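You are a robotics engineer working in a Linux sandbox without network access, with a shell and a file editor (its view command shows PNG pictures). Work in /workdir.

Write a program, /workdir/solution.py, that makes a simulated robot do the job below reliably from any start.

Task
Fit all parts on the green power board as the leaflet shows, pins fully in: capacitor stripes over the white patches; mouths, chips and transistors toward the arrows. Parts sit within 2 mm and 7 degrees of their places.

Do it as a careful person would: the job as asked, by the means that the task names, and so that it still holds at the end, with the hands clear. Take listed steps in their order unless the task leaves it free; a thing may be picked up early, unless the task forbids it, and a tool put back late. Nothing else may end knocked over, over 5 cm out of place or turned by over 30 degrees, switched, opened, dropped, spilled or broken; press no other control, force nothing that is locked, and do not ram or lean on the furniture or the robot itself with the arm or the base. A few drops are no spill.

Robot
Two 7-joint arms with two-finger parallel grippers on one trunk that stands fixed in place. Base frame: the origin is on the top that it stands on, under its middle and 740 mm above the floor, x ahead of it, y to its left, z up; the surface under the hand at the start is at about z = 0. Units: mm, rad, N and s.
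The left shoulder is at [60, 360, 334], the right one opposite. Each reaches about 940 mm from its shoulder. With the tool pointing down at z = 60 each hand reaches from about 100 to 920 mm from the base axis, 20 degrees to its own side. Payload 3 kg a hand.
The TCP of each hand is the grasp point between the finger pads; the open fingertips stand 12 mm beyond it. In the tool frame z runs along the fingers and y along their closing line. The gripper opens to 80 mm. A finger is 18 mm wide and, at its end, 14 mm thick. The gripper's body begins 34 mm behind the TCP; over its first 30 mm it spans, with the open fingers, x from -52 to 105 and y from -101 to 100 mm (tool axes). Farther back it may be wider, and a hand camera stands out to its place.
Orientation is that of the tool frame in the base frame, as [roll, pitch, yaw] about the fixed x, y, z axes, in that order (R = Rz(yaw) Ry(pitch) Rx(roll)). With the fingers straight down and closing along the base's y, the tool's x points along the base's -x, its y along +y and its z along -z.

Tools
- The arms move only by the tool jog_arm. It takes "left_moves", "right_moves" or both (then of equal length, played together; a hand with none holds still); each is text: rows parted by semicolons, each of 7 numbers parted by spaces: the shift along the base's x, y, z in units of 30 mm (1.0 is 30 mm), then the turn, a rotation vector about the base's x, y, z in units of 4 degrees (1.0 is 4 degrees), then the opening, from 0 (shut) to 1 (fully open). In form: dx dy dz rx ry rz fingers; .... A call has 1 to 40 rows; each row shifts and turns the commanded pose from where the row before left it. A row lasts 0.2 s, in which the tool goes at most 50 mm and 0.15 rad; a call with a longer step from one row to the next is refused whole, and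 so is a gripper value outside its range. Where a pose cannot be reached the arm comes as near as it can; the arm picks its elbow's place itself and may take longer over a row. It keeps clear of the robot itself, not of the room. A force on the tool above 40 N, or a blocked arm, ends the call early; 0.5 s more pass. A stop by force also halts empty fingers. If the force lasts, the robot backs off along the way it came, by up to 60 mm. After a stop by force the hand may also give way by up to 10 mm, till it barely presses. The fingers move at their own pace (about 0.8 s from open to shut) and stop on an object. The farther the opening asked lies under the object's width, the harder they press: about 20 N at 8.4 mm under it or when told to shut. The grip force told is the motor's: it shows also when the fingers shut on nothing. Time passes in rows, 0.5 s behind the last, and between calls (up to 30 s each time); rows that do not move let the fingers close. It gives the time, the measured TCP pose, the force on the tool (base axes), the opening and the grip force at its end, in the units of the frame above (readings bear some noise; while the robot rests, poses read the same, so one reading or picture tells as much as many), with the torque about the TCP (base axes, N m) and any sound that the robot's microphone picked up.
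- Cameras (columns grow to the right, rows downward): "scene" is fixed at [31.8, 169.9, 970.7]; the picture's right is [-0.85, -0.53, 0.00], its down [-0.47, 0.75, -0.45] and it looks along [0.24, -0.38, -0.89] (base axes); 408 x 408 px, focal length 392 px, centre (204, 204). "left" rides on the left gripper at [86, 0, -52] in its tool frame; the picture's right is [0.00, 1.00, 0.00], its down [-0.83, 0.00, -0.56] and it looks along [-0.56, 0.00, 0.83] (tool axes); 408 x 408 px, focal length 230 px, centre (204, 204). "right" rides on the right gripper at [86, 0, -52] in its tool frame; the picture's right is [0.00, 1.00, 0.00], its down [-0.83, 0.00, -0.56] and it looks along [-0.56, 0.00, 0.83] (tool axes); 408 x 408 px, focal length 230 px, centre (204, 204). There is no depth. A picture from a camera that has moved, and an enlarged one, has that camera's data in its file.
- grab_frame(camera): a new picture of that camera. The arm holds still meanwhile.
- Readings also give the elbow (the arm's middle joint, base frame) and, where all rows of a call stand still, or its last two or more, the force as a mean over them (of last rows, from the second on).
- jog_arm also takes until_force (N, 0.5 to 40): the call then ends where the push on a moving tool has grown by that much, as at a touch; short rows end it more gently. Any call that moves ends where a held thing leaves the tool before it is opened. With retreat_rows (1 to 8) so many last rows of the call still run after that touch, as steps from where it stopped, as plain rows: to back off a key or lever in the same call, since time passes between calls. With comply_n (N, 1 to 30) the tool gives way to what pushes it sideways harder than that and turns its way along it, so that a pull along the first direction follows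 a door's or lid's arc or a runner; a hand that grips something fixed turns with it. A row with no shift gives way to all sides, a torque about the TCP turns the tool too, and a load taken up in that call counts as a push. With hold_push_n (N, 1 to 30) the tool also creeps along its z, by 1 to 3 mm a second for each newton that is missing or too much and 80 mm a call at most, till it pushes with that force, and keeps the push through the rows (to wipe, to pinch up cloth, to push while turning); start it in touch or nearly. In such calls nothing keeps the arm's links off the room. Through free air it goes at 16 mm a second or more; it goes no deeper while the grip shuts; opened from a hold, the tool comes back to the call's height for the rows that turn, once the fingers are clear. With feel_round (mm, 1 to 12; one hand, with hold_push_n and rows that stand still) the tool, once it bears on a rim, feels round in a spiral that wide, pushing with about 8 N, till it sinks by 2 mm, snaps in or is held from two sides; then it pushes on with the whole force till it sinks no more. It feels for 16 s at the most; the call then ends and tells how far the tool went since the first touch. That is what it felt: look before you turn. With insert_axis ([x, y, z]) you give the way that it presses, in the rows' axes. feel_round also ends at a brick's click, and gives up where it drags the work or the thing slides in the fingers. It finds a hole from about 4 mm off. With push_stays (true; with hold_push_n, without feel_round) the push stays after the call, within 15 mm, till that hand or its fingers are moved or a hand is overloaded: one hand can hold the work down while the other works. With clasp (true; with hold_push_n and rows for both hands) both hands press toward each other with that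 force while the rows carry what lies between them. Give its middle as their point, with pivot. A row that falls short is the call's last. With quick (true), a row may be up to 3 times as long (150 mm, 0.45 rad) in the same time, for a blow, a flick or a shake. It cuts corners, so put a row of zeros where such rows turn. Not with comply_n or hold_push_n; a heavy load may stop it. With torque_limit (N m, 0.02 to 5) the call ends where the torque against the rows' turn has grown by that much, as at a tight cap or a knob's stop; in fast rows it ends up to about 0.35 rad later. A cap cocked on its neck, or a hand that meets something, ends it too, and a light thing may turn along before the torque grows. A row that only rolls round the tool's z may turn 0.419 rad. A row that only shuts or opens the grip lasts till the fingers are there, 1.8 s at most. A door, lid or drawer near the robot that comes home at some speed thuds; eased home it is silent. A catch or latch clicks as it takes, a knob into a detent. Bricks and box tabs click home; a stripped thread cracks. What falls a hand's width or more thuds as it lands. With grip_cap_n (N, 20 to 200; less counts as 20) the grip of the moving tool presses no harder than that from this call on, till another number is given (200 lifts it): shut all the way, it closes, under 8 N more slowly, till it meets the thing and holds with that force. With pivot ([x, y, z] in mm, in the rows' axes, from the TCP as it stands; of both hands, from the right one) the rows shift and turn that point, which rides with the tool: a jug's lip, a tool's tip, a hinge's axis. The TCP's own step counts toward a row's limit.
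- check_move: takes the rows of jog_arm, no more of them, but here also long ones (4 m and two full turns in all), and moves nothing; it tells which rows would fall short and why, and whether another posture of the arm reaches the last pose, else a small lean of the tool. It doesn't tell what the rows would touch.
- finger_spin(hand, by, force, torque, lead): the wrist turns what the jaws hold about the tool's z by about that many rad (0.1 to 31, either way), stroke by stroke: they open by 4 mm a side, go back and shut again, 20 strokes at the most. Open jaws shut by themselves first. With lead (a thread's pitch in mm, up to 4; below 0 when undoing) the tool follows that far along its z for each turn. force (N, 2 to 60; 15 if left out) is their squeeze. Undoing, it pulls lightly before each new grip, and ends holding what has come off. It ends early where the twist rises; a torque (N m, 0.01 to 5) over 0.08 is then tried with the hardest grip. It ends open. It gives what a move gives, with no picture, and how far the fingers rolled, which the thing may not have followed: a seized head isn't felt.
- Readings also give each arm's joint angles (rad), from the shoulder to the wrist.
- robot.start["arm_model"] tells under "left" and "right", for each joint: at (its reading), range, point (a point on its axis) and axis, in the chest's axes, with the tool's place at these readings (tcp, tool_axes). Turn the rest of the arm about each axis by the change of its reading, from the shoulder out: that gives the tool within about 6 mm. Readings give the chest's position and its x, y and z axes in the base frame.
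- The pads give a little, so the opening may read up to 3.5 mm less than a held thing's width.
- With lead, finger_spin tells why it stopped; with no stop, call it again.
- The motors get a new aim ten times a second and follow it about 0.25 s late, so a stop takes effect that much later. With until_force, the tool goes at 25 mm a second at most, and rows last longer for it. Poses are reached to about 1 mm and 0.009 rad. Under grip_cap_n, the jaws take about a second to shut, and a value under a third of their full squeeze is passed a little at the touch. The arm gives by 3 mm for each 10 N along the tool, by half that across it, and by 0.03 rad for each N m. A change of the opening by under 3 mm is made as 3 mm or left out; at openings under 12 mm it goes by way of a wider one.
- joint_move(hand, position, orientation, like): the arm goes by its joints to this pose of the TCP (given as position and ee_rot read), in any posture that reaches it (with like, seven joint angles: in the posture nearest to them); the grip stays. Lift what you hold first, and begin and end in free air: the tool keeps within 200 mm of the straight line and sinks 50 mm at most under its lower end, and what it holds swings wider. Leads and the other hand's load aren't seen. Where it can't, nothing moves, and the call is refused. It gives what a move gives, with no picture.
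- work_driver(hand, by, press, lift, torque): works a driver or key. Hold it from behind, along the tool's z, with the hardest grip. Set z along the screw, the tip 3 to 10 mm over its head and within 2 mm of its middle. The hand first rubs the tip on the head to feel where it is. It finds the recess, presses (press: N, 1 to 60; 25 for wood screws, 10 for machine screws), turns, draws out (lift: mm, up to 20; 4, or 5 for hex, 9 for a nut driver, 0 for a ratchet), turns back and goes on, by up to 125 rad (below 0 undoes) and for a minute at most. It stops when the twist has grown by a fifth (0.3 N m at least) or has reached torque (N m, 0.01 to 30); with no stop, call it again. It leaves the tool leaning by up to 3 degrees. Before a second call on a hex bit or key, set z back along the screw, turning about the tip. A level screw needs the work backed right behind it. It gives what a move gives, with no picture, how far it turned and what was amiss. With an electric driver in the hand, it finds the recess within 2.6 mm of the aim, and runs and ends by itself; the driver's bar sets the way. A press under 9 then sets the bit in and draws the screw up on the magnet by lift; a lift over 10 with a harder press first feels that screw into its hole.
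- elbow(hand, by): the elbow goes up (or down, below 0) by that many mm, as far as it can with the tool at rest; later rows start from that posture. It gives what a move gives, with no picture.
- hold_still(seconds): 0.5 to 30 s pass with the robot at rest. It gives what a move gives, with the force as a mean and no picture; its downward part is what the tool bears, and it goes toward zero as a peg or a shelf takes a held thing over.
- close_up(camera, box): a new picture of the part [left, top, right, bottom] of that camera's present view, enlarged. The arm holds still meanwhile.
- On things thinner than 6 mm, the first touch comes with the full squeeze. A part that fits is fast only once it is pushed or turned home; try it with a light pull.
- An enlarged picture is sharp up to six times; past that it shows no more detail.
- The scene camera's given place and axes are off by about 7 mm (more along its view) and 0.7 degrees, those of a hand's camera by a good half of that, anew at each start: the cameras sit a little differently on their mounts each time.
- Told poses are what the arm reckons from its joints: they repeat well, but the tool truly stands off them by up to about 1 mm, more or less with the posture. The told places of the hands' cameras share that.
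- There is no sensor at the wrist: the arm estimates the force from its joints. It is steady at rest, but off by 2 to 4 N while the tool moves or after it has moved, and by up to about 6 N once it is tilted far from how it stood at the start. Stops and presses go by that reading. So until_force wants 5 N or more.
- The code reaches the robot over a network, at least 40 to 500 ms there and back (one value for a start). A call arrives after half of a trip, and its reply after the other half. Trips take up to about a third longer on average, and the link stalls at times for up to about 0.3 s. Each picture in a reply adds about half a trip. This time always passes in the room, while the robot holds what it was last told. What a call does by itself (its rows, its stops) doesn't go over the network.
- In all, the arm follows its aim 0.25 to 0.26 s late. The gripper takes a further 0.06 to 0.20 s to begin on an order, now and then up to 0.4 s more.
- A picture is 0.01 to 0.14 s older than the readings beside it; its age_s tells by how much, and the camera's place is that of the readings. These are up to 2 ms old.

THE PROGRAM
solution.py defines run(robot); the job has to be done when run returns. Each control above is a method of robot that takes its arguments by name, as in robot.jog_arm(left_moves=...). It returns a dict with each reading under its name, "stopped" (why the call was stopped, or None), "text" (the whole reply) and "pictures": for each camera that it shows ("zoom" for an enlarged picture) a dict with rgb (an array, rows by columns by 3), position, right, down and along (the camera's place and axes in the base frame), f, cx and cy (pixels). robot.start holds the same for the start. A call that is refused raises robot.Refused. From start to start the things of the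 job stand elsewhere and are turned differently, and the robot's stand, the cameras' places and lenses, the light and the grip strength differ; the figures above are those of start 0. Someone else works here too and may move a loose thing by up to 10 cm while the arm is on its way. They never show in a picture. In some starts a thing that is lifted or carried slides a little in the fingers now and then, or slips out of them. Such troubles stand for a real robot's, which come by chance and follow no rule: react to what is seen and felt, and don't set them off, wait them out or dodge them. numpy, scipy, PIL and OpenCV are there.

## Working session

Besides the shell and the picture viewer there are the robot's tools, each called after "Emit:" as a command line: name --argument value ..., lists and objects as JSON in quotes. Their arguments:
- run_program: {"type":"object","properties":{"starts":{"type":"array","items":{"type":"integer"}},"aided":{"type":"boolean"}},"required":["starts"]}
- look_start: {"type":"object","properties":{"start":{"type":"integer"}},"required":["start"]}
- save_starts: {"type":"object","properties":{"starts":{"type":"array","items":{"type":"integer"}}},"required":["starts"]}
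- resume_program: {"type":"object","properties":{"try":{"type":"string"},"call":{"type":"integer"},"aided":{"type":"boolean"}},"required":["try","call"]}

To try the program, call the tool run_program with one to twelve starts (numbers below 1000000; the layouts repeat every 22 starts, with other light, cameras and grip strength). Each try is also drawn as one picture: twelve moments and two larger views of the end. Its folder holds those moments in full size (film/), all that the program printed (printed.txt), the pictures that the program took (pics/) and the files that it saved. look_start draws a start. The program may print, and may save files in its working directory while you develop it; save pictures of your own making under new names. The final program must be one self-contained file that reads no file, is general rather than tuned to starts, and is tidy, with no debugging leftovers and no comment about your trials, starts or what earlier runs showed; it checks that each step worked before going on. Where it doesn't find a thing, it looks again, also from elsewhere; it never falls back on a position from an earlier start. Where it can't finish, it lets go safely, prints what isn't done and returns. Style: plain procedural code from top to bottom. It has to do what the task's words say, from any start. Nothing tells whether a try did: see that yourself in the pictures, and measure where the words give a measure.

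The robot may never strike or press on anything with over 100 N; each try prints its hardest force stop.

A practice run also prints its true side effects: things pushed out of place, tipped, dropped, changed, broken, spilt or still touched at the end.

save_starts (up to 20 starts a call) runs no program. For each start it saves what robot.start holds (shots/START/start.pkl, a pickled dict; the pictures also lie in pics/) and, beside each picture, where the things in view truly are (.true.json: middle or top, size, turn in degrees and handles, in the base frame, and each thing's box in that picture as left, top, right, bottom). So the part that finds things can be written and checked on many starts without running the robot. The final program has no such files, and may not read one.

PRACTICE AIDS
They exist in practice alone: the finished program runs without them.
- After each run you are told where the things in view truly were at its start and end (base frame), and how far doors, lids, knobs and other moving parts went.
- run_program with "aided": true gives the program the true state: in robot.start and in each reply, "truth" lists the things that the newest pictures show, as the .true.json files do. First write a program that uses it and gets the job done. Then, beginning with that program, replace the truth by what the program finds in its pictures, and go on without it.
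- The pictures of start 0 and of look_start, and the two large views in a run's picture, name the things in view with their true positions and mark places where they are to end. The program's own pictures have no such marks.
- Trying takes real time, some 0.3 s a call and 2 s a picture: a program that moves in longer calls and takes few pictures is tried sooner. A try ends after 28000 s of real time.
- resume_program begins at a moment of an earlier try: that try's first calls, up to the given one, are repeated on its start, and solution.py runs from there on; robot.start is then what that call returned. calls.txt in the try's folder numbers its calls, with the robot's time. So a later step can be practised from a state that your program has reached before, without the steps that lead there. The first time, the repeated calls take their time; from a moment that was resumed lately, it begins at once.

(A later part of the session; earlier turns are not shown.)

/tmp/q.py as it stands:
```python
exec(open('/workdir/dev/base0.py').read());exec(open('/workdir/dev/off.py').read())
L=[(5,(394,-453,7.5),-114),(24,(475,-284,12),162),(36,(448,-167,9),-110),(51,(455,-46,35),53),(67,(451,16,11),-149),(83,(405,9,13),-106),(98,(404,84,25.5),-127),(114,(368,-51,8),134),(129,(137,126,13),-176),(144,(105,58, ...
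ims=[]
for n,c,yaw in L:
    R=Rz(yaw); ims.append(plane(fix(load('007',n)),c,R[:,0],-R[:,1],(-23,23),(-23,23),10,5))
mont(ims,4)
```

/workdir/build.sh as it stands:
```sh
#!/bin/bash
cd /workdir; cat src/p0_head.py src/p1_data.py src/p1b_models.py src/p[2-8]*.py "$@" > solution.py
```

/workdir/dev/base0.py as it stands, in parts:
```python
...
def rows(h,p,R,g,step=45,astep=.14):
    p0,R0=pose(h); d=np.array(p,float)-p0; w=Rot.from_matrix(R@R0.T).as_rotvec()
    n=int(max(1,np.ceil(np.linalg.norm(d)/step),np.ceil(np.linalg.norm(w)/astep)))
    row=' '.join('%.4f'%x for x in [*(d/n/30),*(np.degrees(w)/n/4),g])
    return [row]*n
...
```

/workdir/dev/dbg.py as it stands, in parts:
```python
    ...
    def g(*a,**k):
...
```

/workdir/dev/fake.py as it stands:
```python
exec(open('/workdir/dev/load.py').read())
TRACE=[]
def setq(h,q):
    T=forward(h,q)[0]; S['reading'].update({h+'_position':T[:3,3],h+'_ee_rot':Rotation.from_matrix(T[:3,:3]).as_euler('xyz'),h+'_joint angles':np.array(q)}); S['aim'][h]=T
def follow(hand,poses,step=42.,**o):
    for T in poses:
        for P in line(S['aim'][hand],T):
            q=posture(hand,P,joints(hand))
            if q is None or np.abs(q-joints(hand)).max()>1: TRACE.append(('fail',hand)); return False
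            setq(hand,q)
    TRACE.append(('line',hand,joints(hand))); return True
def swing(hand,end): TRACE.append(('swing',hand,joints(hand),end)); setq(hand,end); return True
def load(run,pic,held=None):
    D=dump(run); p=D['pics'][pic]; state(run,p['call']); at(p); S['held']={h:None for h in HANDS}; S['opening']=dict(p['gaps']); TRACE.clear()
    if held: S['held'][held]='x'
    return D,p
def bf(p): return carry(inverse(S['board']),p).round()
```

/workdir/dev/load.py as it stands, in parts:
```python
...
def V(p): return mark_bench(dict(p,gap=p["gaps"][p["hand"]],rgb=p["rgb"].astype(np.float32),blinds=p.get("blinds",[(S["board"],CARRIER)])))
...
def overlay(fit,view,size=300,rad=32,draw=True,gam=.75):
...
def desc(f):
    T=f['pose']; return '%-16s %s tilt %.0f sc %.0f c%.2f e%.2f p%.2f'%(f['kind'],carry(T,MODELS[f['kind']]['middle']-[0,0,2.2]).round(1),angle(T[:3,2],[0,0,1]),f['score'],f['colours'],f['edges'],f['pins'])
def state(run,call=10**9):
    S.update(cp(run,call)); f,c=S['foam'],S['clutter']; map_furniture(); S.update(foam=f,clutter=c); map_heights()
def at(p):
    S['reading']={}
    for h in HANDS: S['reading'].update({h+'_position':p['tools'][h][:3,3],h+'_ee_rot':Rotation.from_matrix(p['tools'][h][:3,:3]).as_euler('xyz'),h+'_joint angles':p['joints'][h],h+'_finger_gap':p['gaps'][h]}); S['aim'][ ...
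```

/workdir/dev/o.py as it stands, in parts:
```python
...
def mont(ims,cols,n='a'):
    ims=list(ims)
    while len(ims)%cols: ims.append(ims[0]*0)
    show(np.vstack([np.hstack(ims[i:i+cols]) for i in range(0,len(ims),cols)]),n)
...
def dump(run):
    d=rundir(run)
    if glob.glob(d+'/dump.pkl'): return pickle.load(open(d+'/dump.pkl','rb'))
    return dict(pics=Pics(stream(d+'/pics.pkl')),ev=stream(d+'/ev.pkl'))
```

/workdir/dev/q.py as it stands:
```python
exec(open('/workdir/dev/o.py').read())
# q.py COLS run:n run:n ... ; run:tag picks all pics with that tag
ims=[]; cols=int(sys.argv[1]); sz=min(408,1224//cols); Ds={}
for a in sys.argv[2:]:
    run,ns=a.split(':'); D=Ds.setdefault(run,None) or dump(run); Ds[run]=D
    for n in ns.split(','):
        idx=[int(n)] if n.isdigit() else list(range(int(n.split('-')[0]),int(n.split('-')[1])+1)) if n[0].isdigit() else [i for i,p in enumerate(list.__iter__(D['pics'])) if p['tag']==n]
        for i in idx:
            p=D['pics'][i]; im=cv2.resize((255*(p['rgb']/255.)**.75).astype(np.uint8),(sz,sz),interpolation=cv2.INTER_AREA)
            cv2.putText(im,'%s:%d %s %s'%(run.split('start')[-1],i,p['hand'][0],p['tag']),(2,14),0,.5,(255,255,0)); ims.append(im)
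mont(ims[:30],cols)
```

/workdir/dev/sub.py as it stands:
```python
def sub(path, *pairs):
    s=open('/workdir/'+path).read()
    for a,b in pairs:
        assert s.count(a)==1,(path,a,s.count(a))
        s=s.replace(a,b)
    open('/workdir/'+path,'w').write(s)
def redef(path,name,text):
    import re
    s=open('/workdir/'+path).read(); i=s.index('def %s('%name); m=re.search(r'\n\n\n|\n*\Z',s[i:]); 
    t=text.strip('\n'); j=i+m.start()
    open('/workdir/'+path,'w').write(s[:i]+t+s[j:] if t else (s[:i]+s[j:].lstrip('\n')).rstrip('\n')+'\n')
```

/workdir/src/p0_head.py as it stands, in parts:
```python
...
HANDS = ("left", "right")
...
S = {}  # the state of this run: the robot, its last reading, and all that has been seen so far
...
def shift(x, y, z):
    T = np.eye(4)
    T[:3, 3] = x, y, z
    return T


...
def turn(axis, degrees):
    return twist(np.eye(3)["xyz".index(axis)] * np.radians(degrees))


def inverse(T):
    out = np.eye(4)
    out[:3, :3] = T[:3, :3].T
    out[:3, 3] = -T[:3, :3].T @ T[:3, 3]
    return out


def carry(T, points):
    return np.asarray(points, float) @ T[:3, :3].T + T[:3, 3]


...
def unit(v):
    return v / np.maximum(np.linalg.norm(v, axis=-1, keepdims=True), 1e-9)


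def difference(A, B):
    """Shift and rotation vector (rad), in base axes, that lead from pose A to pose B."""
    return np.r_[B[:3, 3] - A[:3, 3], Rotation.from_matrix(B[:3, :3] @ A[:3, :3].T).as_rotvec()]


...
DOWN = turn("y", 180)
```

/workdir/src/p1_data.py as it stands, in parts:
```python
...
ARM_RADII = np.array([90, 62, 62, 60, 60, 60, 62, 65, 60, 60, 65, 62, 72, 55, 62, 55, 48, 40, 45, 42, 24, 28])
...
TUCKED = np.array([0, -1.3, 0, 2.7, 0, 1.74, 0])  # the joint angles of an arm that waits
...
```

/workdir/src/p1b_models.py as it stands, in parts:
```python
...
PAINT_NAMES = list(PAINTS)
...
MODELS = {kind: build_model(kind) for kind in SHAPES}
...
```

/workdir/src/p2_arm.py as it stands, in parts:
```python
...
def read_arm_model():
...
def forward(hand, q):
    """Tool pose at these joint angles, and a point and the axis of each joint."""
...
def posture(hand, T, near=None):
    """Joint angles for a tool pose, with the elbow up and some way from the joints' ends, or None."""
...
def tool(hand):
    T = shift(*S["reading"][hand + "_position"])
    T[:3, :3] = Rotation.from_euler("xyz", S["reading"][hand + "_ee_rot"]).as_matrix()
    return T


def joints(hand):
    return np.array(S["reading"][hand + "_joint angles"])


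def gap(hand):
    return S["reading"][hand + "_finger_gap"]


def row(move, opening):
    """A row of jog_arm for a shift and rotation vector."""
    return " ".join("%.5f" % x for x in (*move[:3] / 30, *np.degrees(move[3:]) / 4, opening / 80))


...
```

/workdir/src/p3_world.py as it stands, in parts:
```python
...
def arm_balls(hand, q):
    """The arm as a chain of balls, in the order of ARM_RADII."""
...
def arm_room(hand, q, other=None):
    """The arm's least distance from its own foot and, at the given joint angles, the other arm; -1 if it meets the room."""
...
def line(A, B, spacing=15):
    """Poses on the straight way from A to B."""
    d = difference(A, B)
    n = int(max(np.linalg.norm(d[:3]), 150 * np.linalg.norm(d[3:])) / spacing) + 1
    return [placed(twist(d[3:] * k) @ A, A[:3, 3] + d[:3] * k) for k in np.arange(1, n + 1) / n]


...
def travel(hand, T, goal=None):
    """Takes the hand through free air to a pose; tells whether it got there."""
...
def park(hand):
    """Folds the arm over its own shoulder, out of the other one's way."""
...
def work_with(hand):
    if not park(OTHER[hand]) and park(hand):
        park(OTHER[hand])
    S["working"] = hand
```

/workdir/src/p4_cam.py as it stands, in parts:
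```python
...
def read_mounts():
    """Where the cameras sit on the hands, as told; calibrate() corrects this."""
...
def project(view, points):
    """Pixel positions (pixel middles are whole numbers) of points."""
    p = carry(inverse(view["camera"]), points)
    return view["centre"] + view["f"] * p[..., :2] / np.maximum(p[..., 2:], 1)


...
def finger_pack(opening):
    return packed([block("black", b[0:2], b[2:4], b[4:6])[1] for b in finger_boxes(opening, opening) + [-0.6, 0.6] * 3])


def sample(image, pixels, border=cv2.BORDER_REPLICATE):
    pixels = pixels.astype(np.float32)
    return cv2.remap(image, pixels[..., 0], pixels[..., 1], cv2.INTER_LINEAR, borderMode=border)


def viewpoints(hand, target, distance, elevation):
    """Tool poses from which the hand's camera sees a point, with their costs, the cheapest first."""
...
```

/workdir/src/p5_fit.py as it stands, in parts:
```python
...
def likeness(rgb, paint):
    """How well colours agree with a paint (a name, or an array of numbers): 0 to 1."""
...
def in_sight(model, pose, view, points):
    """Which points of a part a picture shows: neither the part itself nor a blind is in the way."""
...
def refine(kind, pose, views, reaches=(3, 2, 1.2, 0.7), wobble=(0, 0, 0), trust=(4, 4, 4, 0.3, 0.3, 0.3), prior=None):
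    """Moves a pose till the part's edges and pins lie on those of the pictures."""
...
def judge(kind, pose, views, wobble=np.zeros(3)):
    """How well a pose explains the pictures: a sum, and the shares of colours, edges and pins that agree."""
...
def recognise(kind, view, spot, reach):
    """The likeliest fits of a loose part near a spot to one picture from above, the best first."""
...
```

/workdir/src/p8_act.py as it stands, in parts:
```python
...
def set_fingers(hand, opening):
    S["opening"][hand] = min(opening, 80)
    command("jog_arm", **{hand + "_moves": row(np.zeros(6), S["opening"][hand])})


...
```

```bash
cd /workdir && cat > /tmp/t4.py <<'EOF'
exec(open('/workdir/dev/fake.py').read())
D,p=load('025_start23',52); h='right'
for cost,T in viewpoints(h,carry(S['board'],[280,-330,0]),400,90)[:1]+viewpoints(h,carry(S['board'],[280,-330,0]),400,70)[:2]:
    at(p); TRACE.clear(); print(T[:3,3].round(),travel(h,T))
    for t in TRACE:
        if t[0]=='swing': print(t[2],t[3],[(*forward(h,q)[0][:3,3].round().astype(int).tolist(),int((bf(arm_balls(h,q))[:,0]+ARM_RADII)[5:].max())) for q in np.linspace(t[2],t[3],6)])
for s in (23,31):
    state('025_start%d'%s); L=[]
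    for i,p in enumerate(list.__iter__(dump('025_start%d'%s)['pics'])):
        b=bf(arm_balls(h,p['joints'][h])); e=b[:,0]+ARM_RADII; L.append((e.max(),i,p['call'],e.argmax(),b[e.argmax()].tolist(),p['tools'][h][:3,3].round().tolist()))
    for x in sorted(L)[::-1][:40:8]: print(s,x)
EOF
python3 /tmp/t4.py; python3 - <<'EOF'
import json,glob
for s in (9,1):
  for f in sorted(glob.glob('/workdir/shots/%d/pics/*.true.json'%s)):
    J=json.load(open(f)); J=J if isinstance(J,list) else J.get('things',J)
    print(s,{x['name'] for x in J if 'wall' in x['name']},end=' ')
EOF
```

```text
[ -66. -284.  328.] True
[-0.27 -0.47 -0.03  2.53 -0.27  1.33 -0.71] [ 0.71 -1.11 -0.01  2.77 -0.08  1.58 -0.29] [(378, -504, 328, 552), (373, -431, 347, 474), (353, -366, 362, 458), (320, -310, 372, 494), (279, -267, 379, 539), (232, -237, 381, 586)]
[ 0.71 -1.11 -0.01  2.77 -0.08  1.58 -0.29] [ 2.6  -1.16  0.    2.9  -0.    1.75 -0.01] [(232, -237, 381, 586), (165, -191, 370, 629), (91, -176, 358, 638), (21, -191, 348, 641), (-34, -230, 338, 619), (-66, -284, 328, 562)]
[  73. -173.  283.] True
[-0.27 -0.47 -0.03  2.53 -0.27  1.33 -0.71] [ 1.29 -0.56  0.    2.75  0.18  1.72  0.2 ] [(378, -504, 328, 552), (373, -385, 312, 443), (328, -283, 300, 465), (254, -209, 290, 481), (164, -172, 285, 492), (73, -173, 283, 497)]
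[-143. -410.  283.] False
23 (np.float64(553.0), 338, 1646, np.int64(13), [498.0, -36.0, 284.0], [313.0, -504.0, 59.0])
23 (np.float64(539.0), 377, 1801, np.int64(13), [484.0, -85.0, 516.0], [184.0, -441.0, 307.0])
23 (np.float64(516.0), 62, 196, np.int64(17), [476.0, 132.0, 332.0], [420.0, -456.0, 263.0])
23 (np.float64(475.0), 341, 1679, np.int64(13), [420.0, 47.0, 290.0], [358.0, -273.0, 152.0])
23 (np.float64(466.0), 432, 1942, np.int64(7), [401.0, -285.0, 528.0], [77.0, -168.0, 215.0])
31 (np.float64(557.0), 1, 5, np.int64(8), [497.0, -302.0, 654.0], [365.0, -162.0, 360.0])
31 (np.float64(553.0), 402, 2240, np.int64(3), [493.0, -259.0, 334.0], [230.0, -360.0, 438.0])
31 (np.float64(553.0), 394, 2224, np.int64(3), [493.0, -259.0, 334.0], [230.0, -360.0, 438.0])
31 (np.float64(553.0), 386, 2208, np.int64(3), [493.0, -259.0, 334.0], [230.0, -360.0, 438.0])
31 (np.float64(553.0), 347, 2089, np.int64(3), [493.0, -253.0, 334.0], [409.0, -211.0, 171.0])
9 set() 9 set() 9 set() 1 set() 1 set() 1 set() 
```

```bash
cd /workdir && python3 dev/l.py 22:6:0:22 22:12:0:14 22:3:0:26 22:8:0:16 22:17:0:14 22:18:0:8 | cut -c1-1500
```

```text
## 22:6:0:22 650
648 ===== 6 drum inductor | 651 EX <184 -428 9 t90 s146 c0.80 e0.58 p0.96> T:d2 dz-0 t90 p137 | 651 G {r moveR w27+10 c8.6 z9 sl89 cl91} | 653 travel right (201 -439 59) F | 653 G {r moveR w30+10 c9.3 z6 sl90 cl-90} | 653 travel right (191 -428 61) F | 653 G {r moveR w28+10 c11.7 z4 sl101 cl-90} | 653 travel right (204 -424 59) F | 653 G None cpu9 | 656 EX <538 -575 9 t90 s147 c0.79 e0.62 p0.94> T:d2 dz-0 t90 p138 | 656 G {r moveR w28+10 c3.6 z8 sl90 cl-88} | 662 LA <539 -575 9 t90 s300 c0.81 e0.59 p0.92> T:d3 dz-0 t90 p139 | 662 G {r moveR w28+10 c3.6 z9 sl90 cl-90} | 666 TH T g18.2/23.8 | 675 PD | 678 EX <200 80 9 t90 s500 c1.00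 e1.00 p00> None T:d65 dz-147 t90 p140 | 681 EX <183 -427 9 t90 s157 c0.85 e0.66 p0.94> T:d1 dz-0 t90 p141 | 681 G None | 683 EX <183 -427 9 t90 s154 c0.86 e0.64 p0.91> T:d2 dz-0 t90 p142 | 683 G None | 685 EX <125 -457 12 t90 s195 c0.71 e0.39 p02> None T:d463 dz-9 t90 p143 | 689 EX <180 -349 6 t90 s476 c1.00 e0.75 p0.92> p144
## 22:12:0:14 387
2136 ===== 12 control card | 2154 survey None p365 | 2171 travel right (-122 -257 279) F | 2175 travel right (131 26 279) F | 2175 travel right (121 35 279) F | 2179 survey None p374 | 2188 REFUSED joint_move left [ 113. -210. 201.] it found no way there; nothing moved | 2189 follow l F M0.33 off [26.2 24. 17.1] F [1.0, 2.0, -0.1] left hand out of reach, approached as far as the arm can: r | 2189 travel left (248 -324 205) F | 2189 REFUSED joint_move left [ 215. -268. 407.] it found no way there; nothing moved | 2190 follow l F M0.31 off [ -75.5 82.2 -188.5] F [1.0, 1.9, -0.1] left hand out of reach, approached as far as the arm c | 2190 travel left (255 -334 205) F | 2200 survey None p383 cpu8 | 2202 EX <108 -459 20 t114 s49 c0.63 e0.37 p01> T:d11 dz17 t97 p391
## 22:3:0:26 156
300 ===== 3 fuse holder | 304 EX <495 -490 6 t92 s194 c0.91 e0.60 p0.93> T:d2 dz0 t90 p66 | 304 G {r moveR w19+10 c3.6 z8 sl92 cl-113} | 307 LA <494 -490 6 t92 s355 c0.79 e0.55 p0.94> T:d2 dz0 t90 p67 | 307 G {r moveR w19+10 c3.6 z8 sl92 cl-118} | 311 TH T g16.4/16.6 | 320 PD | 323 EX <180 140 6 t92 s194 c0.89 e0.61 p0.96> T:d1 dz0 t90 p68 | 323 G {r HO w32+7 c2.0 z-1 sl100 cl90} | 328 LA <180 140 6 t92 s326 c0.61 e0.60 p0.95> T:d1 dz0 t90 p69 | 328 G {r HO w32+7 c2.0 z-1 sl100 cl-90} | 332 TH T g16.4/31.2 | 341 MH [70 71] {r HO w32+7 c2.0 z-1 sl99 cl-90} | 344 TH T g11.3/31.2 | 346 hand_over {l seat w12 c0.6 z15 sl0 cl-0} g11.3/40.2 p70 | 354 STOP jog_arm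 inspect  in row 10 (left hand): LOST;  [407. 0. 163.] [430. -51. 155.] | 356 inspect None g0/60.2 p72 | 367 EX <369 -470 28 t90 s6 c0.87 e0.45 p00> None T:d480 dz22 t90 p77 | 370 EX <520 -12 6 t92 s188 c0.91 e0.56 p0.91> T:d2 dz-0 t90 p78 | 370 G {l slide w0+0 c9.0 z-2 sl112 cl-88} | 377 LA <521 -12 6 t92 s366 c0.84 e0.53 p0.92> T:d3 dz0 t90 p79 | 377 G {l slide w0+0 c9.0 z-2 sl112 cl-89} | 383 slide (522 -20 6) (507 -33 6) | 385 EX <521 -12 6 t90 s176 c0.88 e0.48 p0.92> T:d3 dz-0 t90 p80 | 385 G None | 387 EX <27 34 13 t10 s109 c0.87 e0.13 p00> None T:d496 dz5 t90 p81
## 22:8:0:16 209
1363 ===== 8 small capacitor | 1367 EX <179 -0 8 t90 s131 c0.82 e0.32 p0.92> T:d2 dz-0 t90 p236 | 1367 G {r HO w16+10 c1.7 z0 sl90 cl-75} | 1372 LA <179 -0 8 t89 s276 c0.81 e0.40 p0.92> T:d2 dz0 t90 p237 | 1372 G {r HO w16+10 c2.1 z0 sl90 cl-120} | 1376 TH F g53.0/25.7 | 1379 EX <179 1 8 t90 s120 c0.84 e0.40 p0.40> T:d3 dz0 t90 p238 | 1379 G {r HO w16+10 c2.1 z3 sl75 cl-120} | 1382 LA <179 -0 8 t90 s279 c0.81 e0.40 p0.94> T:d2 dz0 t90 p239 | 1382 G {l HO w16+10 c4.3 z-1 sl100 cl-120} | 1388 LA <180 -1 8 t89 s268 c0.80 e0.40 p0.95> T:d1 dz-0 t90 p240 | 1388 G {l HO w16+10 c3.3 z-1 sl100 cl-120} | 1392 TH T g14.9/25.7 | 1399 MH [241 242] {l HO w16+10 c3.3 z-1 sl102 cl-125} | 1402 TH F g14.9/25.7 | 1408 MH [243 244] {l HO w16+10 c3.3 z-2 sl106 cl-125}
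## 22:17:0:14 217
2714 ===== 17 heat sink | 2717 EX <180 -348 6 t90 s473 c1.00 e0.73 p0.92> p542 | 2717 G None | 2719 EX <467 -211 6 t90 s483 c1.00 e0.74 p0.89> p543 | 2719 G {r HO w34+10 c1.5 z0 sl90 cl-90} | 2724 LA <466 -211 6 t90 s919 c1.00 e0.70 p0.89> p544 | 2724 G {r HO w34+10 c1.5 z0 sl90 cl-90} | 2728 TH T g30.1/33.4 | 2735 MH [545 546] {r HO w34+10 c1.5 z0 sl90 cl-90} | 2738 TH T g33.4/33.4 | 2740 hand_over {l seat w34 c0.4 z35 sl0 cl-90} g33.4/42.4 p545 | 2746 STOP jog_arm inspect  in row 5 (left hand): LOST;  [410. 21. 173.] [410. -50. 171.] | 2748 inspect None g0/60.4 p547 | 2757 EX <180 -348 6 t90 s474 c1.00 e0.74 p0.92> p552
## 22:18:0:8 246
2981 ===== 18 heat sink | 2984 EX <550 -209 24 t86 s500 c1.00 e1.00 p00> None p602 | 2988 EX <180 -347 6 t90 s475 c1.00 e0.74 p0.93> p603 | 2988 G None | 2990 EX <186 -429 9 t90 s151 c0.82 e0.60 p0.96> T:d2 dz-0 t90 p604 | 2990 G {r moveR w27+10 c7.4 z8 sl90 cl-104} | 2992 travel right (188 -427 61) F | 2992 G {r moveR w29+10 c8.0 z9 sl90 cl70}
```

```bash
cd /workdir && python3 dev/l.py 25:16:0:20 24:16:0:8 30:0:0:20 31:15:0:22 28:5:0:24 30:15:0:16 | cut -c1-1400
```

```text
## 25:16:0:20 318
1135 ===== 16 large capacitor | 1137 EX <450 -182 12 t85 s152 c0.52 e0.24 p00> None T:d2 dz-1 t90 p228 | 1140 EX <442 205 23 t4 s43 c0.40 e0.11 p00> None T:d385 dz7 t90 p229 | 1142 EX <306 207 23 t6 s28 c0.28 e09 p00> None T:d391 dz-18 t0 p230 | 1146 EX <449 -183 12 t89 s156 c0.62 e0.25 p01> None T:d3 dz-1 t90 p232 | 1163 survey None p233 | 1165 EX <450 -182 12 t85 s157 c0.53 e0.24 p00> None T:d2 dz-1 t90 p241 | 1167 EX <295 220 12 t87 s153 c0.50 e0.34 p0.26> T:d405 dz-26 t0 p242 cpu9 | 1167 G {r slide w0+0 c9.0 z18 sl87 cl-148} | 1171 LA None T:d405 dz-26 t0 p243 | 1174 EX <300 210 12 t89 s131 c0.48 e0.32 p04> T:d395 dz-26 t0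 p244 | 1174 G {r slide w0+0 c9.0 z14 sl93 cl-17} | 1178 LA None T:d395 dz-26 t0 p245 | 1181 EX <302 210 12 t90 s123 c0.41 e0.33 p0.32> T:d394 dz-26 t0 p246 | 1181 G {r slide w0+0 c9.0 z14 sl95 cl-21} | 1185 LA None T:d394 dz-26 t0 p247 | 1185 make_room (302 210 12) None | 1188 EX <301 210 13 t91 s105 c0.37 e0.35 p04> T:d394 dz-25 t0 p248 | 1188 G {r slide w0+0 c9.0 z11 sl99 cl-31} | 1192 LA None T:d394 dz-25 t0 p249
## 24:16:0:8 186
2217 ===== 16 large capacitor | 2219 EX <515 234 12 t90 s195 c0.61 e0.37 p0.61> T:d1 dz0 t90 p435 | 2219 G {r slide w0+0 c9.0 z-3 sl115 cl138} | 2224 LA <515 234 12 t91 s393 c0.68 e0.34 p0.84> T:d1 dz0 t90 p436 | 2224 G {r slide w0+0 c9.0 z-2 sl116 cl-146} | 2230 slide (498 228 13) (480 258 13) | 2233 EX <515 234 12 t90 s196 c0.66 e0.30 p0.77> T:d1 dz0 t90 p437 | 2233 G {l slide w0+0 c9.0 z-3 sl113 cl-1}
## 30:0:0:20 30
45 ===== 0 relay | 48 EX <354 164 11 t2 s106 c0.75 e0.50 p00> T:d1 dz-5 t0 p18 | 48 G {l seat w29+10 c0.5 z17 sl0 cl90} | 54 LA <354 165 15 t0 s289 c0.72 e0.51 p0.64> T:d0 dz0 t0 p19 | 54 G {l seat w29+10 c0.6 z17 sl0 cl90} | 58 TH T g28.6/79.9 | 70 MH [20 21 22] {l seat w29+10 c0.6 z17 sl2 cl90} | 79 has_slipped T p24 | 79 set_in 0 F p23 | 90 MH [25 26 27] {l seat w29+10 c0.6 z17 sl2 cl90} | 99 has_slipped T p29 | 99 set_in 0 F p28 | 110 MH [30 31 32] {l seat w29+10 c0.6 z17 sl2 cl90} | 119 has_slipped T p34 | 119 set_in 0 F p33 | 130 MH [35 36 37] {l seat w29+10 c0.6 z18 sl2 cl90} | 139 has_slipped T p39 | 139 set_in 0 F p38 | 146 PD | 148 EX <439 -100 11 t0 s111 c0.74 e0.56 p00> T:d1 dz-4 t0 p40
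## 31:15:0:22 96
1639 ===== 15 large capacitor | 1641 EX <538 25 12 t91 s261 c0.80 e0.44 p0.94> T:d3 dz-1 t90 p265 cpu8 | 1641 G {l HO w25+7 c1.1 z16 sl100 cl150} | 1645 LA <537 24 12 t88 s505 c0.76 e0.48 p0.85> T:d3 dz-1 t90 p266 | 1645 G {l HO w25+10 c1.0 z16 sl100 cl150} | 1649 TH T g23.7/59.9 | 1658 MH [267 268] {l HO w25+10 c1.0 z15 sl101 cl152} | 1661 TH T g23.7/23.9 | 1663 hand_over {r seat w25 c0.2 z35 sl0 cl60} g32.7/23.9 p267 | 1671 MH [269 270 271] {r seat w25 c0.2 z34 sl0 cl60} | 1671 seatable None | 1679 PD | 1682 EX <439 1 18 t1 s127 c0.76 e0.29 p00> T:d1 dz-0 t0 p272 | 1682 G {r seat w25+10 c0.1 z15 sl0 cl-135} | 1686 LA <438 0 17 t1 s209 c0.37 e0.37 p00> T:d1 dz-1 t0 p273 | 1686 G {r seat w25+10 c0.1 z15 sl0 cl-135} | 1690 TH T g59.7/24.4 | 1700 MH [274 275 276] {r seat w25+10 c0.1 z10 sl2 cl-133} | 1700 seatable None | 1708 PD | 1710 EX <439 -1 18 t1 s116 c0.71 e0.27 p00> T:d0 dz-0 t0 p277 | 1710 G {r seat w25+10 c0.1 z15 sl0 cl-45}
## 28:5:0:24 58
631 ===== 5 green terminal | 633 EX <566 -317 32 t168 s75 c0.54 e0.70 p00> None T:d502 dz27 t90 p126 | 636 EX <106 -115 7 t86 s285 c0.95 e0.73 p0.93> T:d3 dz-0 t90 p127 | 636 G {l HO w24+10 c2.8 z-2 sl90 cl90} | 640 LA <106 -116 7 t90 s572 c0.94 e0.73 p0.92> T:d2 dz-0 t90 p128 | 640 G {l HO w24+10 c2.9 z-1 sl100 cl90} | 644 TH T g23.0/60.1 | 653 MH [129 130] {l HO w24+10 c2.9 z-1 sl99 cl90} | 656 TH T g23.0/12.2 | 658 hand_over {r seat w13 c0.3 z17 sl0 cl-0} g32.0/12.2 p129 | 666 MH [131 132 133] {r seat w13 c0.3 z17 sl2 cl1} | 673 has_slipped T p135 | 673 set_in 5 F p134 | 682 MH [136 137 138] {r seat w13 c0.3 z16 sl1 cl0} | 689 has_slipped T p140 | 689 set_in 5 F p139 | 698 MH [141 142 143] {r seat w13 c0.3 z18 sl1 cl0} | 705 has_slipped T p145 | 705 set_in 5 F p144 | 714 MH [146 147 148] {r seat w13 c0.3 z28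 sl0 cl-0} | 720 has_slipped T p150 | 720 set_in 5 F p149 | 725 PD | 727 EX <440 -177 7 t87 s257 c0.85 e0.69 p0.98> T:d2 dz-0 t90 p151
## 30:15:0:16 64
1435 ===== 15 large capacitor | 1437 EX <440 -100 25 t0 s500 c1.00 e1.00 p00> None T:d0 dz6 t0 p372 | 1440 EX <447 -523 26 t1 s114 c0.65 e0.32 p00> T:d1 dz-0 t0 p373 | 1440 G {r pryR w25+10 c-2.5 0 0 13.5 sl1 cl-105} | 1443 LA <447 -522 26 t1 s312 c0.62 e0.39 p00> T:d0 dz-0 t0 p374 | 1443 G {r pryR w25+10 c-2.5 0 0 13.4 sl1 cl-105} | 1447 TH T g30.8/24.3 | 1448 pry None g30.8/24.0 | 1452 foam_follows F F[ 1 -1 0] p375 | 1459 PD | 1462 EX <440 -140 23 t0 s500 c1.00 e1.00 p00> None T:d2 dz5 t0 p377 | 1464 EX <442 205 23 t4 s33 c0.35 e09 p00> None T:d305 dz3 t0 p378 | 1466 EX <310 208 23 t4 s26 c0.24 e08 p00> None T:d335 dz3 t0 p379 | 1468 EX <294 207 12 t85 s21 c0.27 e09 p00> None T:d340 dz-5 t0 p380 | 1486 survey None p382 | 1490 EX <443 212 23 t4 s28 c0.31 e09 p00> None T:d312 dz3 t0 p390
```

```bash
cd /workdir && cat > /tmp/t5.py <<'EOF'
exec(open('/workdir/dev/fake.py').read())
ims=[]
def box(im,v,x0,x1,prof,col):
    for x in (x0,x1):
        pts=project(v,carry(S['board'],[(x,y,z) for y,z in prof])); cv2.polylines(im,[np.rint(pts*1.5).astype(np.int32)],True,col,1,cv2.LINE_AA)
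    for y,z in prof:
        pts=project(v,carry(S['board'],[(x0,y,z),(x1,y,z)])); cv2.polylines(im,[np.rint(pts*1.5).astype(np.int32)],False,col,1,cv2.LINE_AA)
for run in ('025_start24','025_start22'):
  D=dump(run); state(run)
  for target,want in (((-410,260,60),(-200,100,330)),((420,260,60),(200,100,330))):
    best=None
    for i,p in enumerate(list.__iter__(D['pics'])):
        px=project(p,carry(S['board'],target))
        if (px>90).all() and (px<320).all() and p['f']<700:
            c=np.linalg.norm(bf(p['camera'][:3,3])-want)
            if best is None or c<best[0]: best=(c,i)
    if best is None: continue
    p=D['pics'][best[1]]; print(run,best,bf(p['camera'][:3,3]))
    im=cv2.resize((255*(p['rgb']/255.)**.7).astype(np.uint8),None,fx=1.5,fy=1.5)
    for a,b in ((-490,-331),(346,506)): box(im,p,a,b,[(213,0),(213,65),(273,130),(460,130),(460,0)],(255,255,0))
    box(im,p,-219,216,[(245,0),(396,265)],(0,255,255)); ims.append(im)
mont(ims[:2] if len(sys.argv)<2 else ims[2:],2)
EOF
python3 /tmp/t5.py; python3 - <<'EOF'
import json,glob
for s in range(22):
  o={}
  for f in sorted(glob.glob('/workdir/shots/%d/pics/*.true.json'%s)):
    J=json.load(open(f)); J=J if isinstance(J,list) else J.get('things',J)
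    for x in J:
        if any(k in x['name'] for k in('bin','leaf')): o[str(x.get('centre'))]=(x['name'][-4:],x.get('centre'),x.get('size'),x.get('yaw'))
  if o: print(s,*o.values())
EOF
```

```text
025_start24 (np.float64(201.37030565602268), 710) [-375.  195.  300.]
025_start22 (np.float64(188.91532494744834), 426) [-279.   -2.  192.]
025_start22 (np.float64(207.65596548137017), 16) [389. 150. 400.]
```

View /workdir/v/a.png

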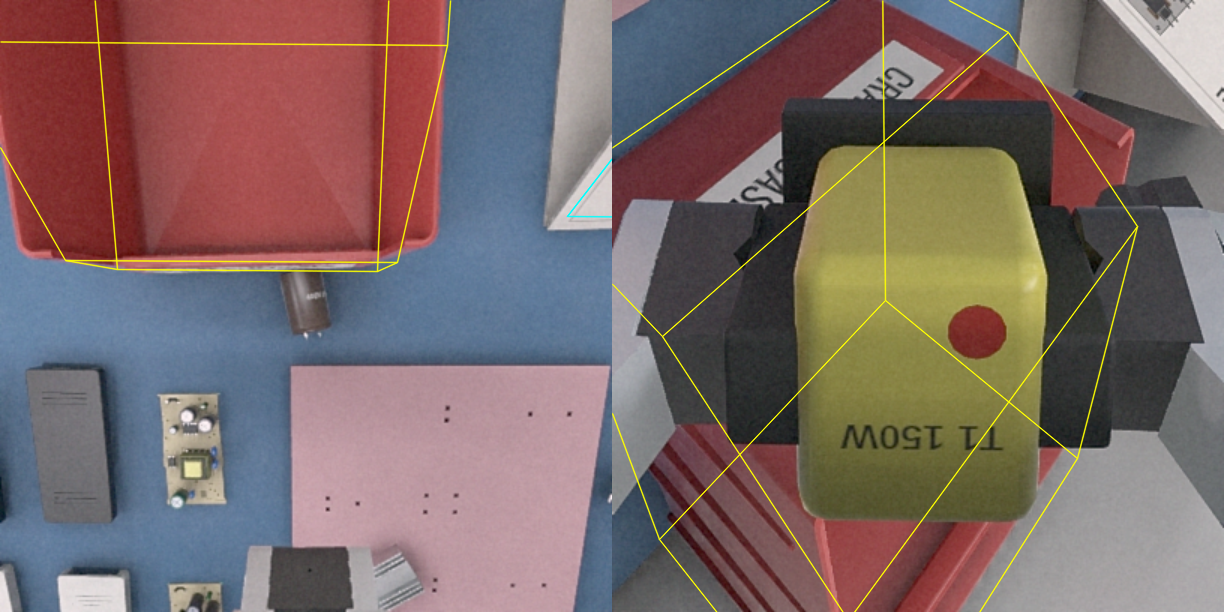

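```bash
cd /workdir && cat > /tmp/t6.py <<'EOF'
exec(open('/workdir/dev/fake.py').read())
ims=[]
for target,(a,b) in (((-410,213,70),(-490,-331)),((426,213,70),(346,506))):
    best=[]
    for run in ('025_start24','025_start22','025_start30','025_start29'):
        D=dump(run); state(run)
        for i,p in enumerate(list.__iter__(D['pics'])):
            pts=carry(S['board'],[(x,213,z) for x in (a,b) for z in (0,126)]); px=project(p,pts)
            if (px>5).all() and (px<400).all() and p['tag'] in('scan','examine',None) and carry(inverse(p['camera']),pts)[:,2].min()>50: best.append((-np.linalg.norm(px[0]-px[1]),run,i))
    _,run,i=min(best); state(run); p=dump(run)['pics'][i]
    x,z=np.meshgrid(np.arange(a-20,b+20,1/2.5),np.arange(150,-10,-1/2.5))
    im=sample(p['rgb'],project(p,carry(S['board'],np.stack([x,x*0+213,z],-1)))); im=(255*(im/255.)**.6).astype(np.uint8)[:400,:495].copy()
    for h in (0,60,80,100,126): cv2.line(im,(0,int((150-h)*2.5)),(30,int((150-h)*2.5)),(255,255,0)); cv2.putText(im,str(h),(0,int((150-h)*2.5)-2),0,.4,(255,255,0))
    ims.append(im); print(run,i,bf(p['camera'][:3,3]))
mont(ims,2)
EOF
python3 /tmp/t6.py
```

```text
025_start29 850 [-460.   25.  308.]
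025_start30 488 [389.   7. 308.]
```

View /workdir/v/a.png

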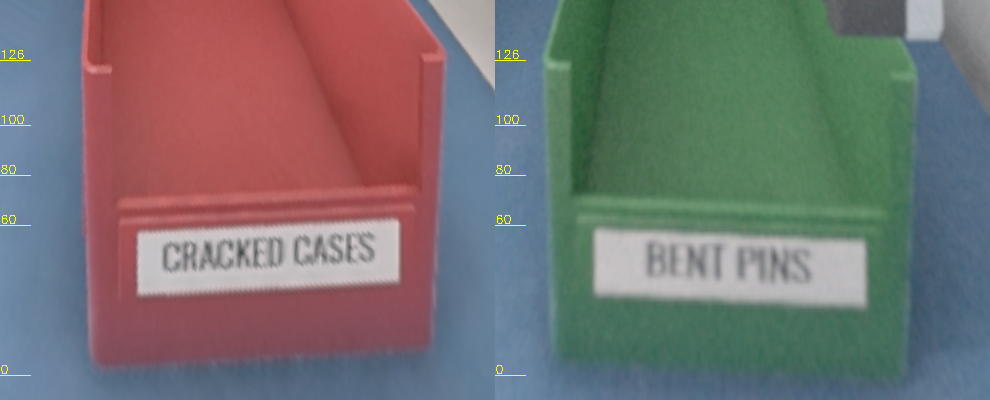

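```bash
cd /workdir && awk '$1>=689 && $1<=700' runs/025_start22/log.txt | sed 's/  */ /g; s/approached as far as the arm can//' | cut -c1-210 | head -8; grep -h "would meet\|out of reach" runs/025_start22/log.txt | sed 's/.*(row [0-9]*: //' | cut -c1-45 | sort | uniq -c | sort -rn | head -5; grep -h "would meet\|itself" runs/025_start22/printed.txt | head -2; python3 dev/l.py 29:5:0:30 | cut -c1-900; grep -n "CONFIRM 5\|strike" runs/025_start29/log.txt | cut -c1-80;  grep -h CONFIRM runs/025_*/log.txt | awk '{print $5,$7}' | sort | uniq -c; python3 dev/q.py 6 025_start29:70,73 025_start25:228,242 025_start30:372 025_start31:272
```

```text
 689 1343 examine <heat si 180 -349 6 t92 s360 c1.00 e0.35 p0.00> -> [[4 <heat si 180 -349 6 t90 s476 c1.00 e0.75 p0.92>] pic144] p144-144 
 689 1343 choose_grip -> {l moveR w41+10 c7.1 9.8 8.9 15.8 sl90 cl86} 
 689 1343 REFUSED joint_move left [ 217. -312. 201.] it found no way there; nothing moved
 690 1351 REFUSED joint_move left [ 201. -350. 59.] it found no way there; nothing moved
 691 1356 follow l False M0.45 off [1.5 1.1 3.1] F [0.9, 1.0, -2.0] left hand out of reach, : row 25 (row 25: the arm would meet the robot's body; short by 4
 691 1356 travel left (201 -350 59) -> False 
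 691 1356 choose_grip -> {l moveR w43+10 c7.9 9.6 8.9 15.9 sl95 cl-90} 
 692 1358 REFUSED joint_move left [ 201. -346. 59.] it found no way there; nothing moved
     70 the arm would meet the robot's body; short by
     11 the arm would meet the other arm; short by 6
      8 the arm would meet the other arm; short by 8
      8 the arm would meet the other arm; short by 4
      8 joint 7 at its end (1 is at the shoulder); sh
## 29:5:0:30 30
795 ===== 5 green terminal | 797 EX <90 97 7 t87 s263 c0.87 e0.66 p0.98> T:d2 dz-0 t90 p148 | 797 G {r moveR w25+10 c4.1 z8 sl87 cl-177} | 800 LA <91 97 7 t89 s558 c0.91 e0.67 p0.95> T:d2 dz-0 t90 p149 | 800 G {r moveR w25+10 c4.1 z7 sl89 cl-155} | 804 TH T g25.7/23.7 | 810 PD | 812 EX <201 -20 7 t87 s216 c0.75 e0.54 p0.93> T:d2 dz-0 t90 p150 | 812 G {l HO w24+6 c2.6 z-2 sl90 cl90} | 817 LA <202 -20 7 t89 s520 c0.85 e0.65 p0.94> T:d2 dz-0 t90 p151 | 817 G {l HO w24+6 c2.5 z-1 sl100 cl90} | 821 TH T g23.0/34.6 | 823 REFUSED joint_move left [320. 102. 158.] it found no way there; nothing moved | 831 MH [152 153] {l HO w24+6 c2.5 z-1 sl100 cl90} | 834 TH T g23.0/12.1 | 836 hand_over {r seat w13 c0.2 z17 sl0 cl-0} g32.0/12.1 p152 | 844 MH [154 155 156] {r seat w13 c0.2 z17 sl1 cl-0} | 859 peck T | 862 set_in 5 T p157 | 863 sits 5 160 T | 863 CONFIRM 5 T truth T d1.2 y0 t0 z18 | 863 RESULT 5 
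405: 863 1796  CONFIRM 5 True truth True d1.2 y0 t0 z18
2289:3812 8444   CONFIRM 5 False truth False d13.9 y0 t90 z25
2290:3812 8444   strike_off 5 -> None   
2882:4921 10916  END [4, 5, 17, 18] {'calibrate': 2, 'scan': 170, 'survey': 19, 
      1 False False
      1 False None
      1 False True
     16 True None
    132 True True
```

View /workdir/v/a.png

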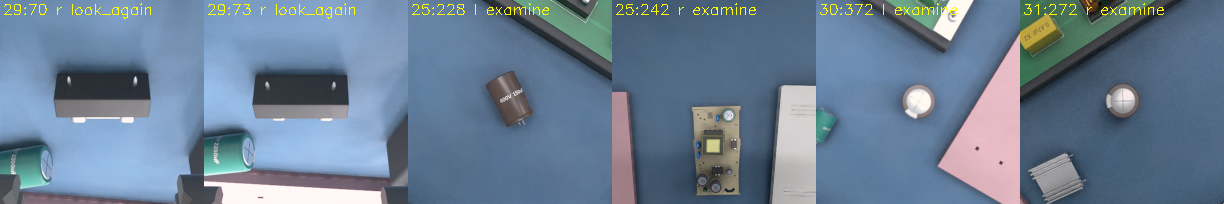

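```bash
cd /workdir && sed -n '/^PAINTS/,/^}/p' src/p1b_models.py | cut -c1-130; grep -n -A3 '"large capacitor": \|"fuse holder": \|^def capacitor\|^def can' src/p1b_models.py | cut -c1-170 | head -30; cat > /tmp/t7.py <<'EOF'
exec(open('/workdir/dev/fake.py').read())
ims=[]
for run,n,kind,spot in (('025_start25',228,'large capacitor',(450,-180,13)),('025_start30',372,'large capacitor',(440,-100,18)),('025_start31',272,'large capacitor',(439,1,18)),('025_start29',69,'fuse holder',(440,-40,6))):
    D=dump(run); p=D['pics'][n]; state(run,p['call']); v=V(p); f=recognise(kind,v,np.array(spot,float),16)[0]; print(desc(f)); ims.append(overlay(f,v,240,26))
    m=MODELS[kind]; sk=m['skin']; fac=(unit(carry(inverse(f['pose']),v['camera'][:3,3])-sk[:,:3])*sk[:,3:6]).sum(1)>.2; sk=sk[fac]; sk=sk[in_sight(m,f['pose'],v,sk[:,:3])]
    px=project(v,carry(f['pose'],sk[:,:3]))[None]; c=sample(v['rgb'],px)[0]; b=sample(v['bare'],px)[0]
    for pa in set(sk[:,7].astype(int)):
        k=sk[:,7]==pa; print('  ',PAINT_NAMES[pa],k.sum(),np.percentile(c[k],[15,50,85],axis=0).round().astype(int).tolist(),'like %.2f bare %.2f'%(likeness(c[k],PAINT_NAMES[pa]).mean(),b[k].mean()))
p=D['pics'][70]; at(p); w=V(dict(p,blinds=[(p['tool'],finger_pack(round(p['gaps']['right'])))])); g=refine(kind,f['pose'],[dict(v,slack=np.eye(3)),w]); j=judge(kind,g['pose'],[w]); print(desc(j)); ims.append(overlay(j,w,240,26))
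mont(ims,5)
EOF
python3 /tmp/t7.py
```

```text
PAINTS = {
    "mat": (211, 0.30, 0.56, 0.045, 18, 190), "foam": (343, 0.18, 0.42, 0.05, 40, 250),
    "black": (215, -0.10, 0.16, 0.07, 0, 70), "silver": (215, -0.08, 0.26, 0.06, 75, 255),
    "white": (215, -0.08, 0.16, 0.06, 65, 255), "blue": (231, 0.42, 0.85, 0.10, 35, 255),
    "yellow": (45, 0.48, 0.85, 0.09, 50, 255), "tape": (57, 0.48, 0.85, 0.09, 45, 255),
    "orange": (20, 0.52, 0.85, 0.10, 55, 255), "copper": (22, 0.36, 0.85, 0.10, 25, 255),
    "red": (359, 0.55, 0.90, 0.10, 40, 255), "green": (133, 0.27, 0.75, 0.10, 30, 220),
    "teal": (171, 0.22, 0.80, 0.07, 25, 200), "brown": (12, 0.14, 0.45, 0.10, 18, 135),
    "mirror": (215, -0.08, 0.26, 0.06, 75, 255),
}
55:def capacitor(paint, radius, height):
56-    can = np.vstack([prism(paint, arc(radius), (0.6, height - 0.8))[1], prism(paint, arc(radius - 0.7), (0, height))[1]])
57-    return [(paint, can), prism("white", sector(0.78 * radius, radius + 0.15, -114, -66, 12), (3.5, height + 0.05)),
58-            prism("silver", arc(0.735 * radius), (height, height + 0.1))]
--
64:    "fuse holder": [block("black", (-16, 16), (-6, 6), (0, 10)), block("silver", (6, 11), (-3.5, 3.5), (10, 17)),
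65-                    block("silver", (-11, -6), (-3.5, 3.5), (10, 17)), prism("white", arc(2.5, (0, 14.5), step=30), (-6, 6), "yzx")],
66-    "orange terminal": terminal("orange", 2),
67-    "green terminal": terminal("green", 3),
--
76:    "large capacitor": capacitor("brown", 12.5, 36),
77-    "heat sink": [block("mirror", (-16, 16), (-1, 1), (0, 36)), block("black", (-5, 5), (-5.5, -1), (6, 22))]
78-    + [block("mirror", (x - 0.55, x + 0.55), (-6.5, 6.5), (0, 36)) for x in (-16.45, -12.7, -8.85, 8.85, 12.7, 16.45)],
79-}
--
160:    "relay": [("blue", 90)], "film capacitor": [("yellow", 120)], "fuse holder": [("black", 100)],
161-    "orange terminal": [("orange", 60)], "green terminal": [("green", 90)], "drum inductor": [("copper", 60), ("black", 150)],
162-    "small capacitor": [("teal", 40)], "control card": [("red", 80)], "transformer": [("tape", 150)],
163:    "ring choke": [("copper", 30)], "large capacitor": [("brown", 90)], "heat sink": [("silver", 200)],
164-}
large capacitor  [ 449.5 -181.6   12.5] tilt 90 sc 186 c0.63 e0.23 p0.88
   brown 1104 [[48, 44, 44], [63, 53, 53], [89, 77, 79]] like 0.70 bare 0.05
large capacitor  [439.4 -99.4  15.8] tilt 1 sc 93 c0.63 e0.21 p0.00
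   silver 256 [[200, 196, 201], [248, 240, 236], [255, 249, 238]] like 1.00 bare 0.00
   white 32 [[169, 167, 172], [233, 226, 227], [240, 233, 234]] like 1.00 bare 0.00
   brown 224 [[89, 84, 92], [122, 109, 111], [138, 127, 129]] like 0.35 bare 0.01
large capacitor  [438.8   0.7  15.8] tilt 1 sc 127 c0.76 e0.30 p0.00
   silver 256 [[125, 125, 127], [165, 162, 166], [237, 222, 224]] like 1.00 bare 0.00
   white 32 [[115, 117, 121], [176, 171, 171], [179, 173, 175]] like 1.00 bare 0.00
   brown 224 [[49, 48, 54], [78, 71, 70], [95, 87, 86]] like 0.57 bare 0.03
fuse holder      [440.8 -42.    6. ] tilt 91 sc 109 c0.42 e0.44 p0.94
   black 320 [[74, 78, 82], [85, 83, 85], [87, 85, 87]] like 0.48 bare 0.02
   silver 70 [[105, 107, 105], [247, 235, 234], [255, 246, 244]] like 0.90 bare 0.00
   white 60 [[111, 107, 106], [251, 240, 238], [255, 246, 244]] like 1.00 bare 0.00
fuse holder      [440.3 -42.1   5.4] tilt 92 sc -7 c-0.23 e0.21 p0.94
```

View /workdir/v/a.png

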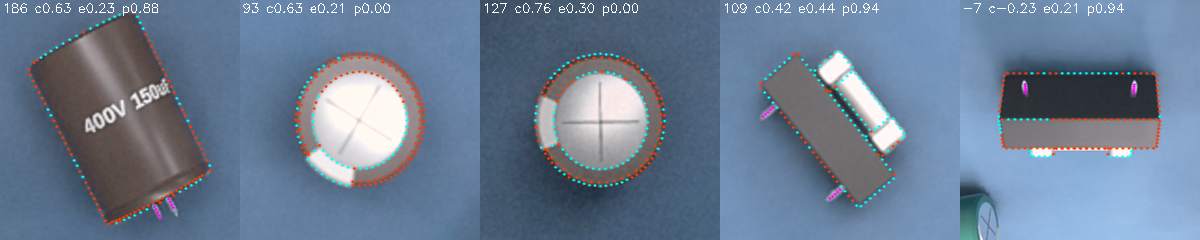

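```bash
cd /workdir && cat > /tmp/ed.py <<'EOF'
exec(open('/workdir/dev/sub.py').read())
sub('src/p2_arm.py',("opening / 80))","min(opening / 80, 1)))"))
EOF
python3 /tmp/ed.py; cat > dev/e6.py <<'EOF'
def run(robot):
    import time
    S.update({"robot": robot, "reading": robot.start, "working": "right", "fitted": [], "seen": [], "setbacks": []})
    S.update(held={hand: None for hand in HANDS}, aim={hand: tool(hand) for hand in HANDS}, opening={hand: gap(hand) for hand in HANDS})
    read_arm_model(); read_mounts()
    for h in HANDS: park(h)
    mode=MODES[round(robot.start['left_position'][1])%1000] if 0 else int(np.random.default_rng(int(time.time()*1e6)%2**31).integers(1e9))
    rng=np.random.default_rng(mode); out=[]; t0=time.time()
    for hand,centre,start in (('left',(60,-360),(330,-250,250)),('right',(60,-360),(380,-360,250))):
        work_with(hand); travel(hand,shift(*start)@DOWN); set_fingers(hand,40); t1=time.time()
        while time.time()-t1<150:
            a=np.radians(rng.uniform(-100,100)); r=rng.uniform(95,200)
            T=shift(centre[0]+r*np.cos(a),centre[1]+r*np.sin(a),14)@turn('z',rng.uniform(0,360))@turn('y',rng.choice([0,-15,-25,15,30,42,47]))@DOWN
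            q=posture(hand,T)
            if q is None or arm_room(hand,q,TUCKED)<-25: continue
            out_dir=np.array([np.cos(a),np.sin(a),0]); gate=shift(*(out_dir*70+[0,0,60]))@T
            qg=posture(hand,gate,q)
            if qg is None: continue
            way=[forward(hand,x)[0] for x in np.linspace(joints(hand),qg,7)[1:]]+[shift(*(out_dir*d))@T for d in (60,0)]
            last=S['aim'][hand]; rows=[]
            for P in way: rows.append(row(difference(last,P),40)); last=P
            try: text=robot.check_move(**{hand+'_moves':';'.join(rows)})['text']
            except robot.Refused as e: text='REF '+str(e)
            out.append((hand,T,q,text))
    _pk.dump((S['arms'],out),open('probe.pkl','wb')); print(len(out))
EOF
./build.sh dev/dbg.py dev/e6.py
```

```text
(no output)
```

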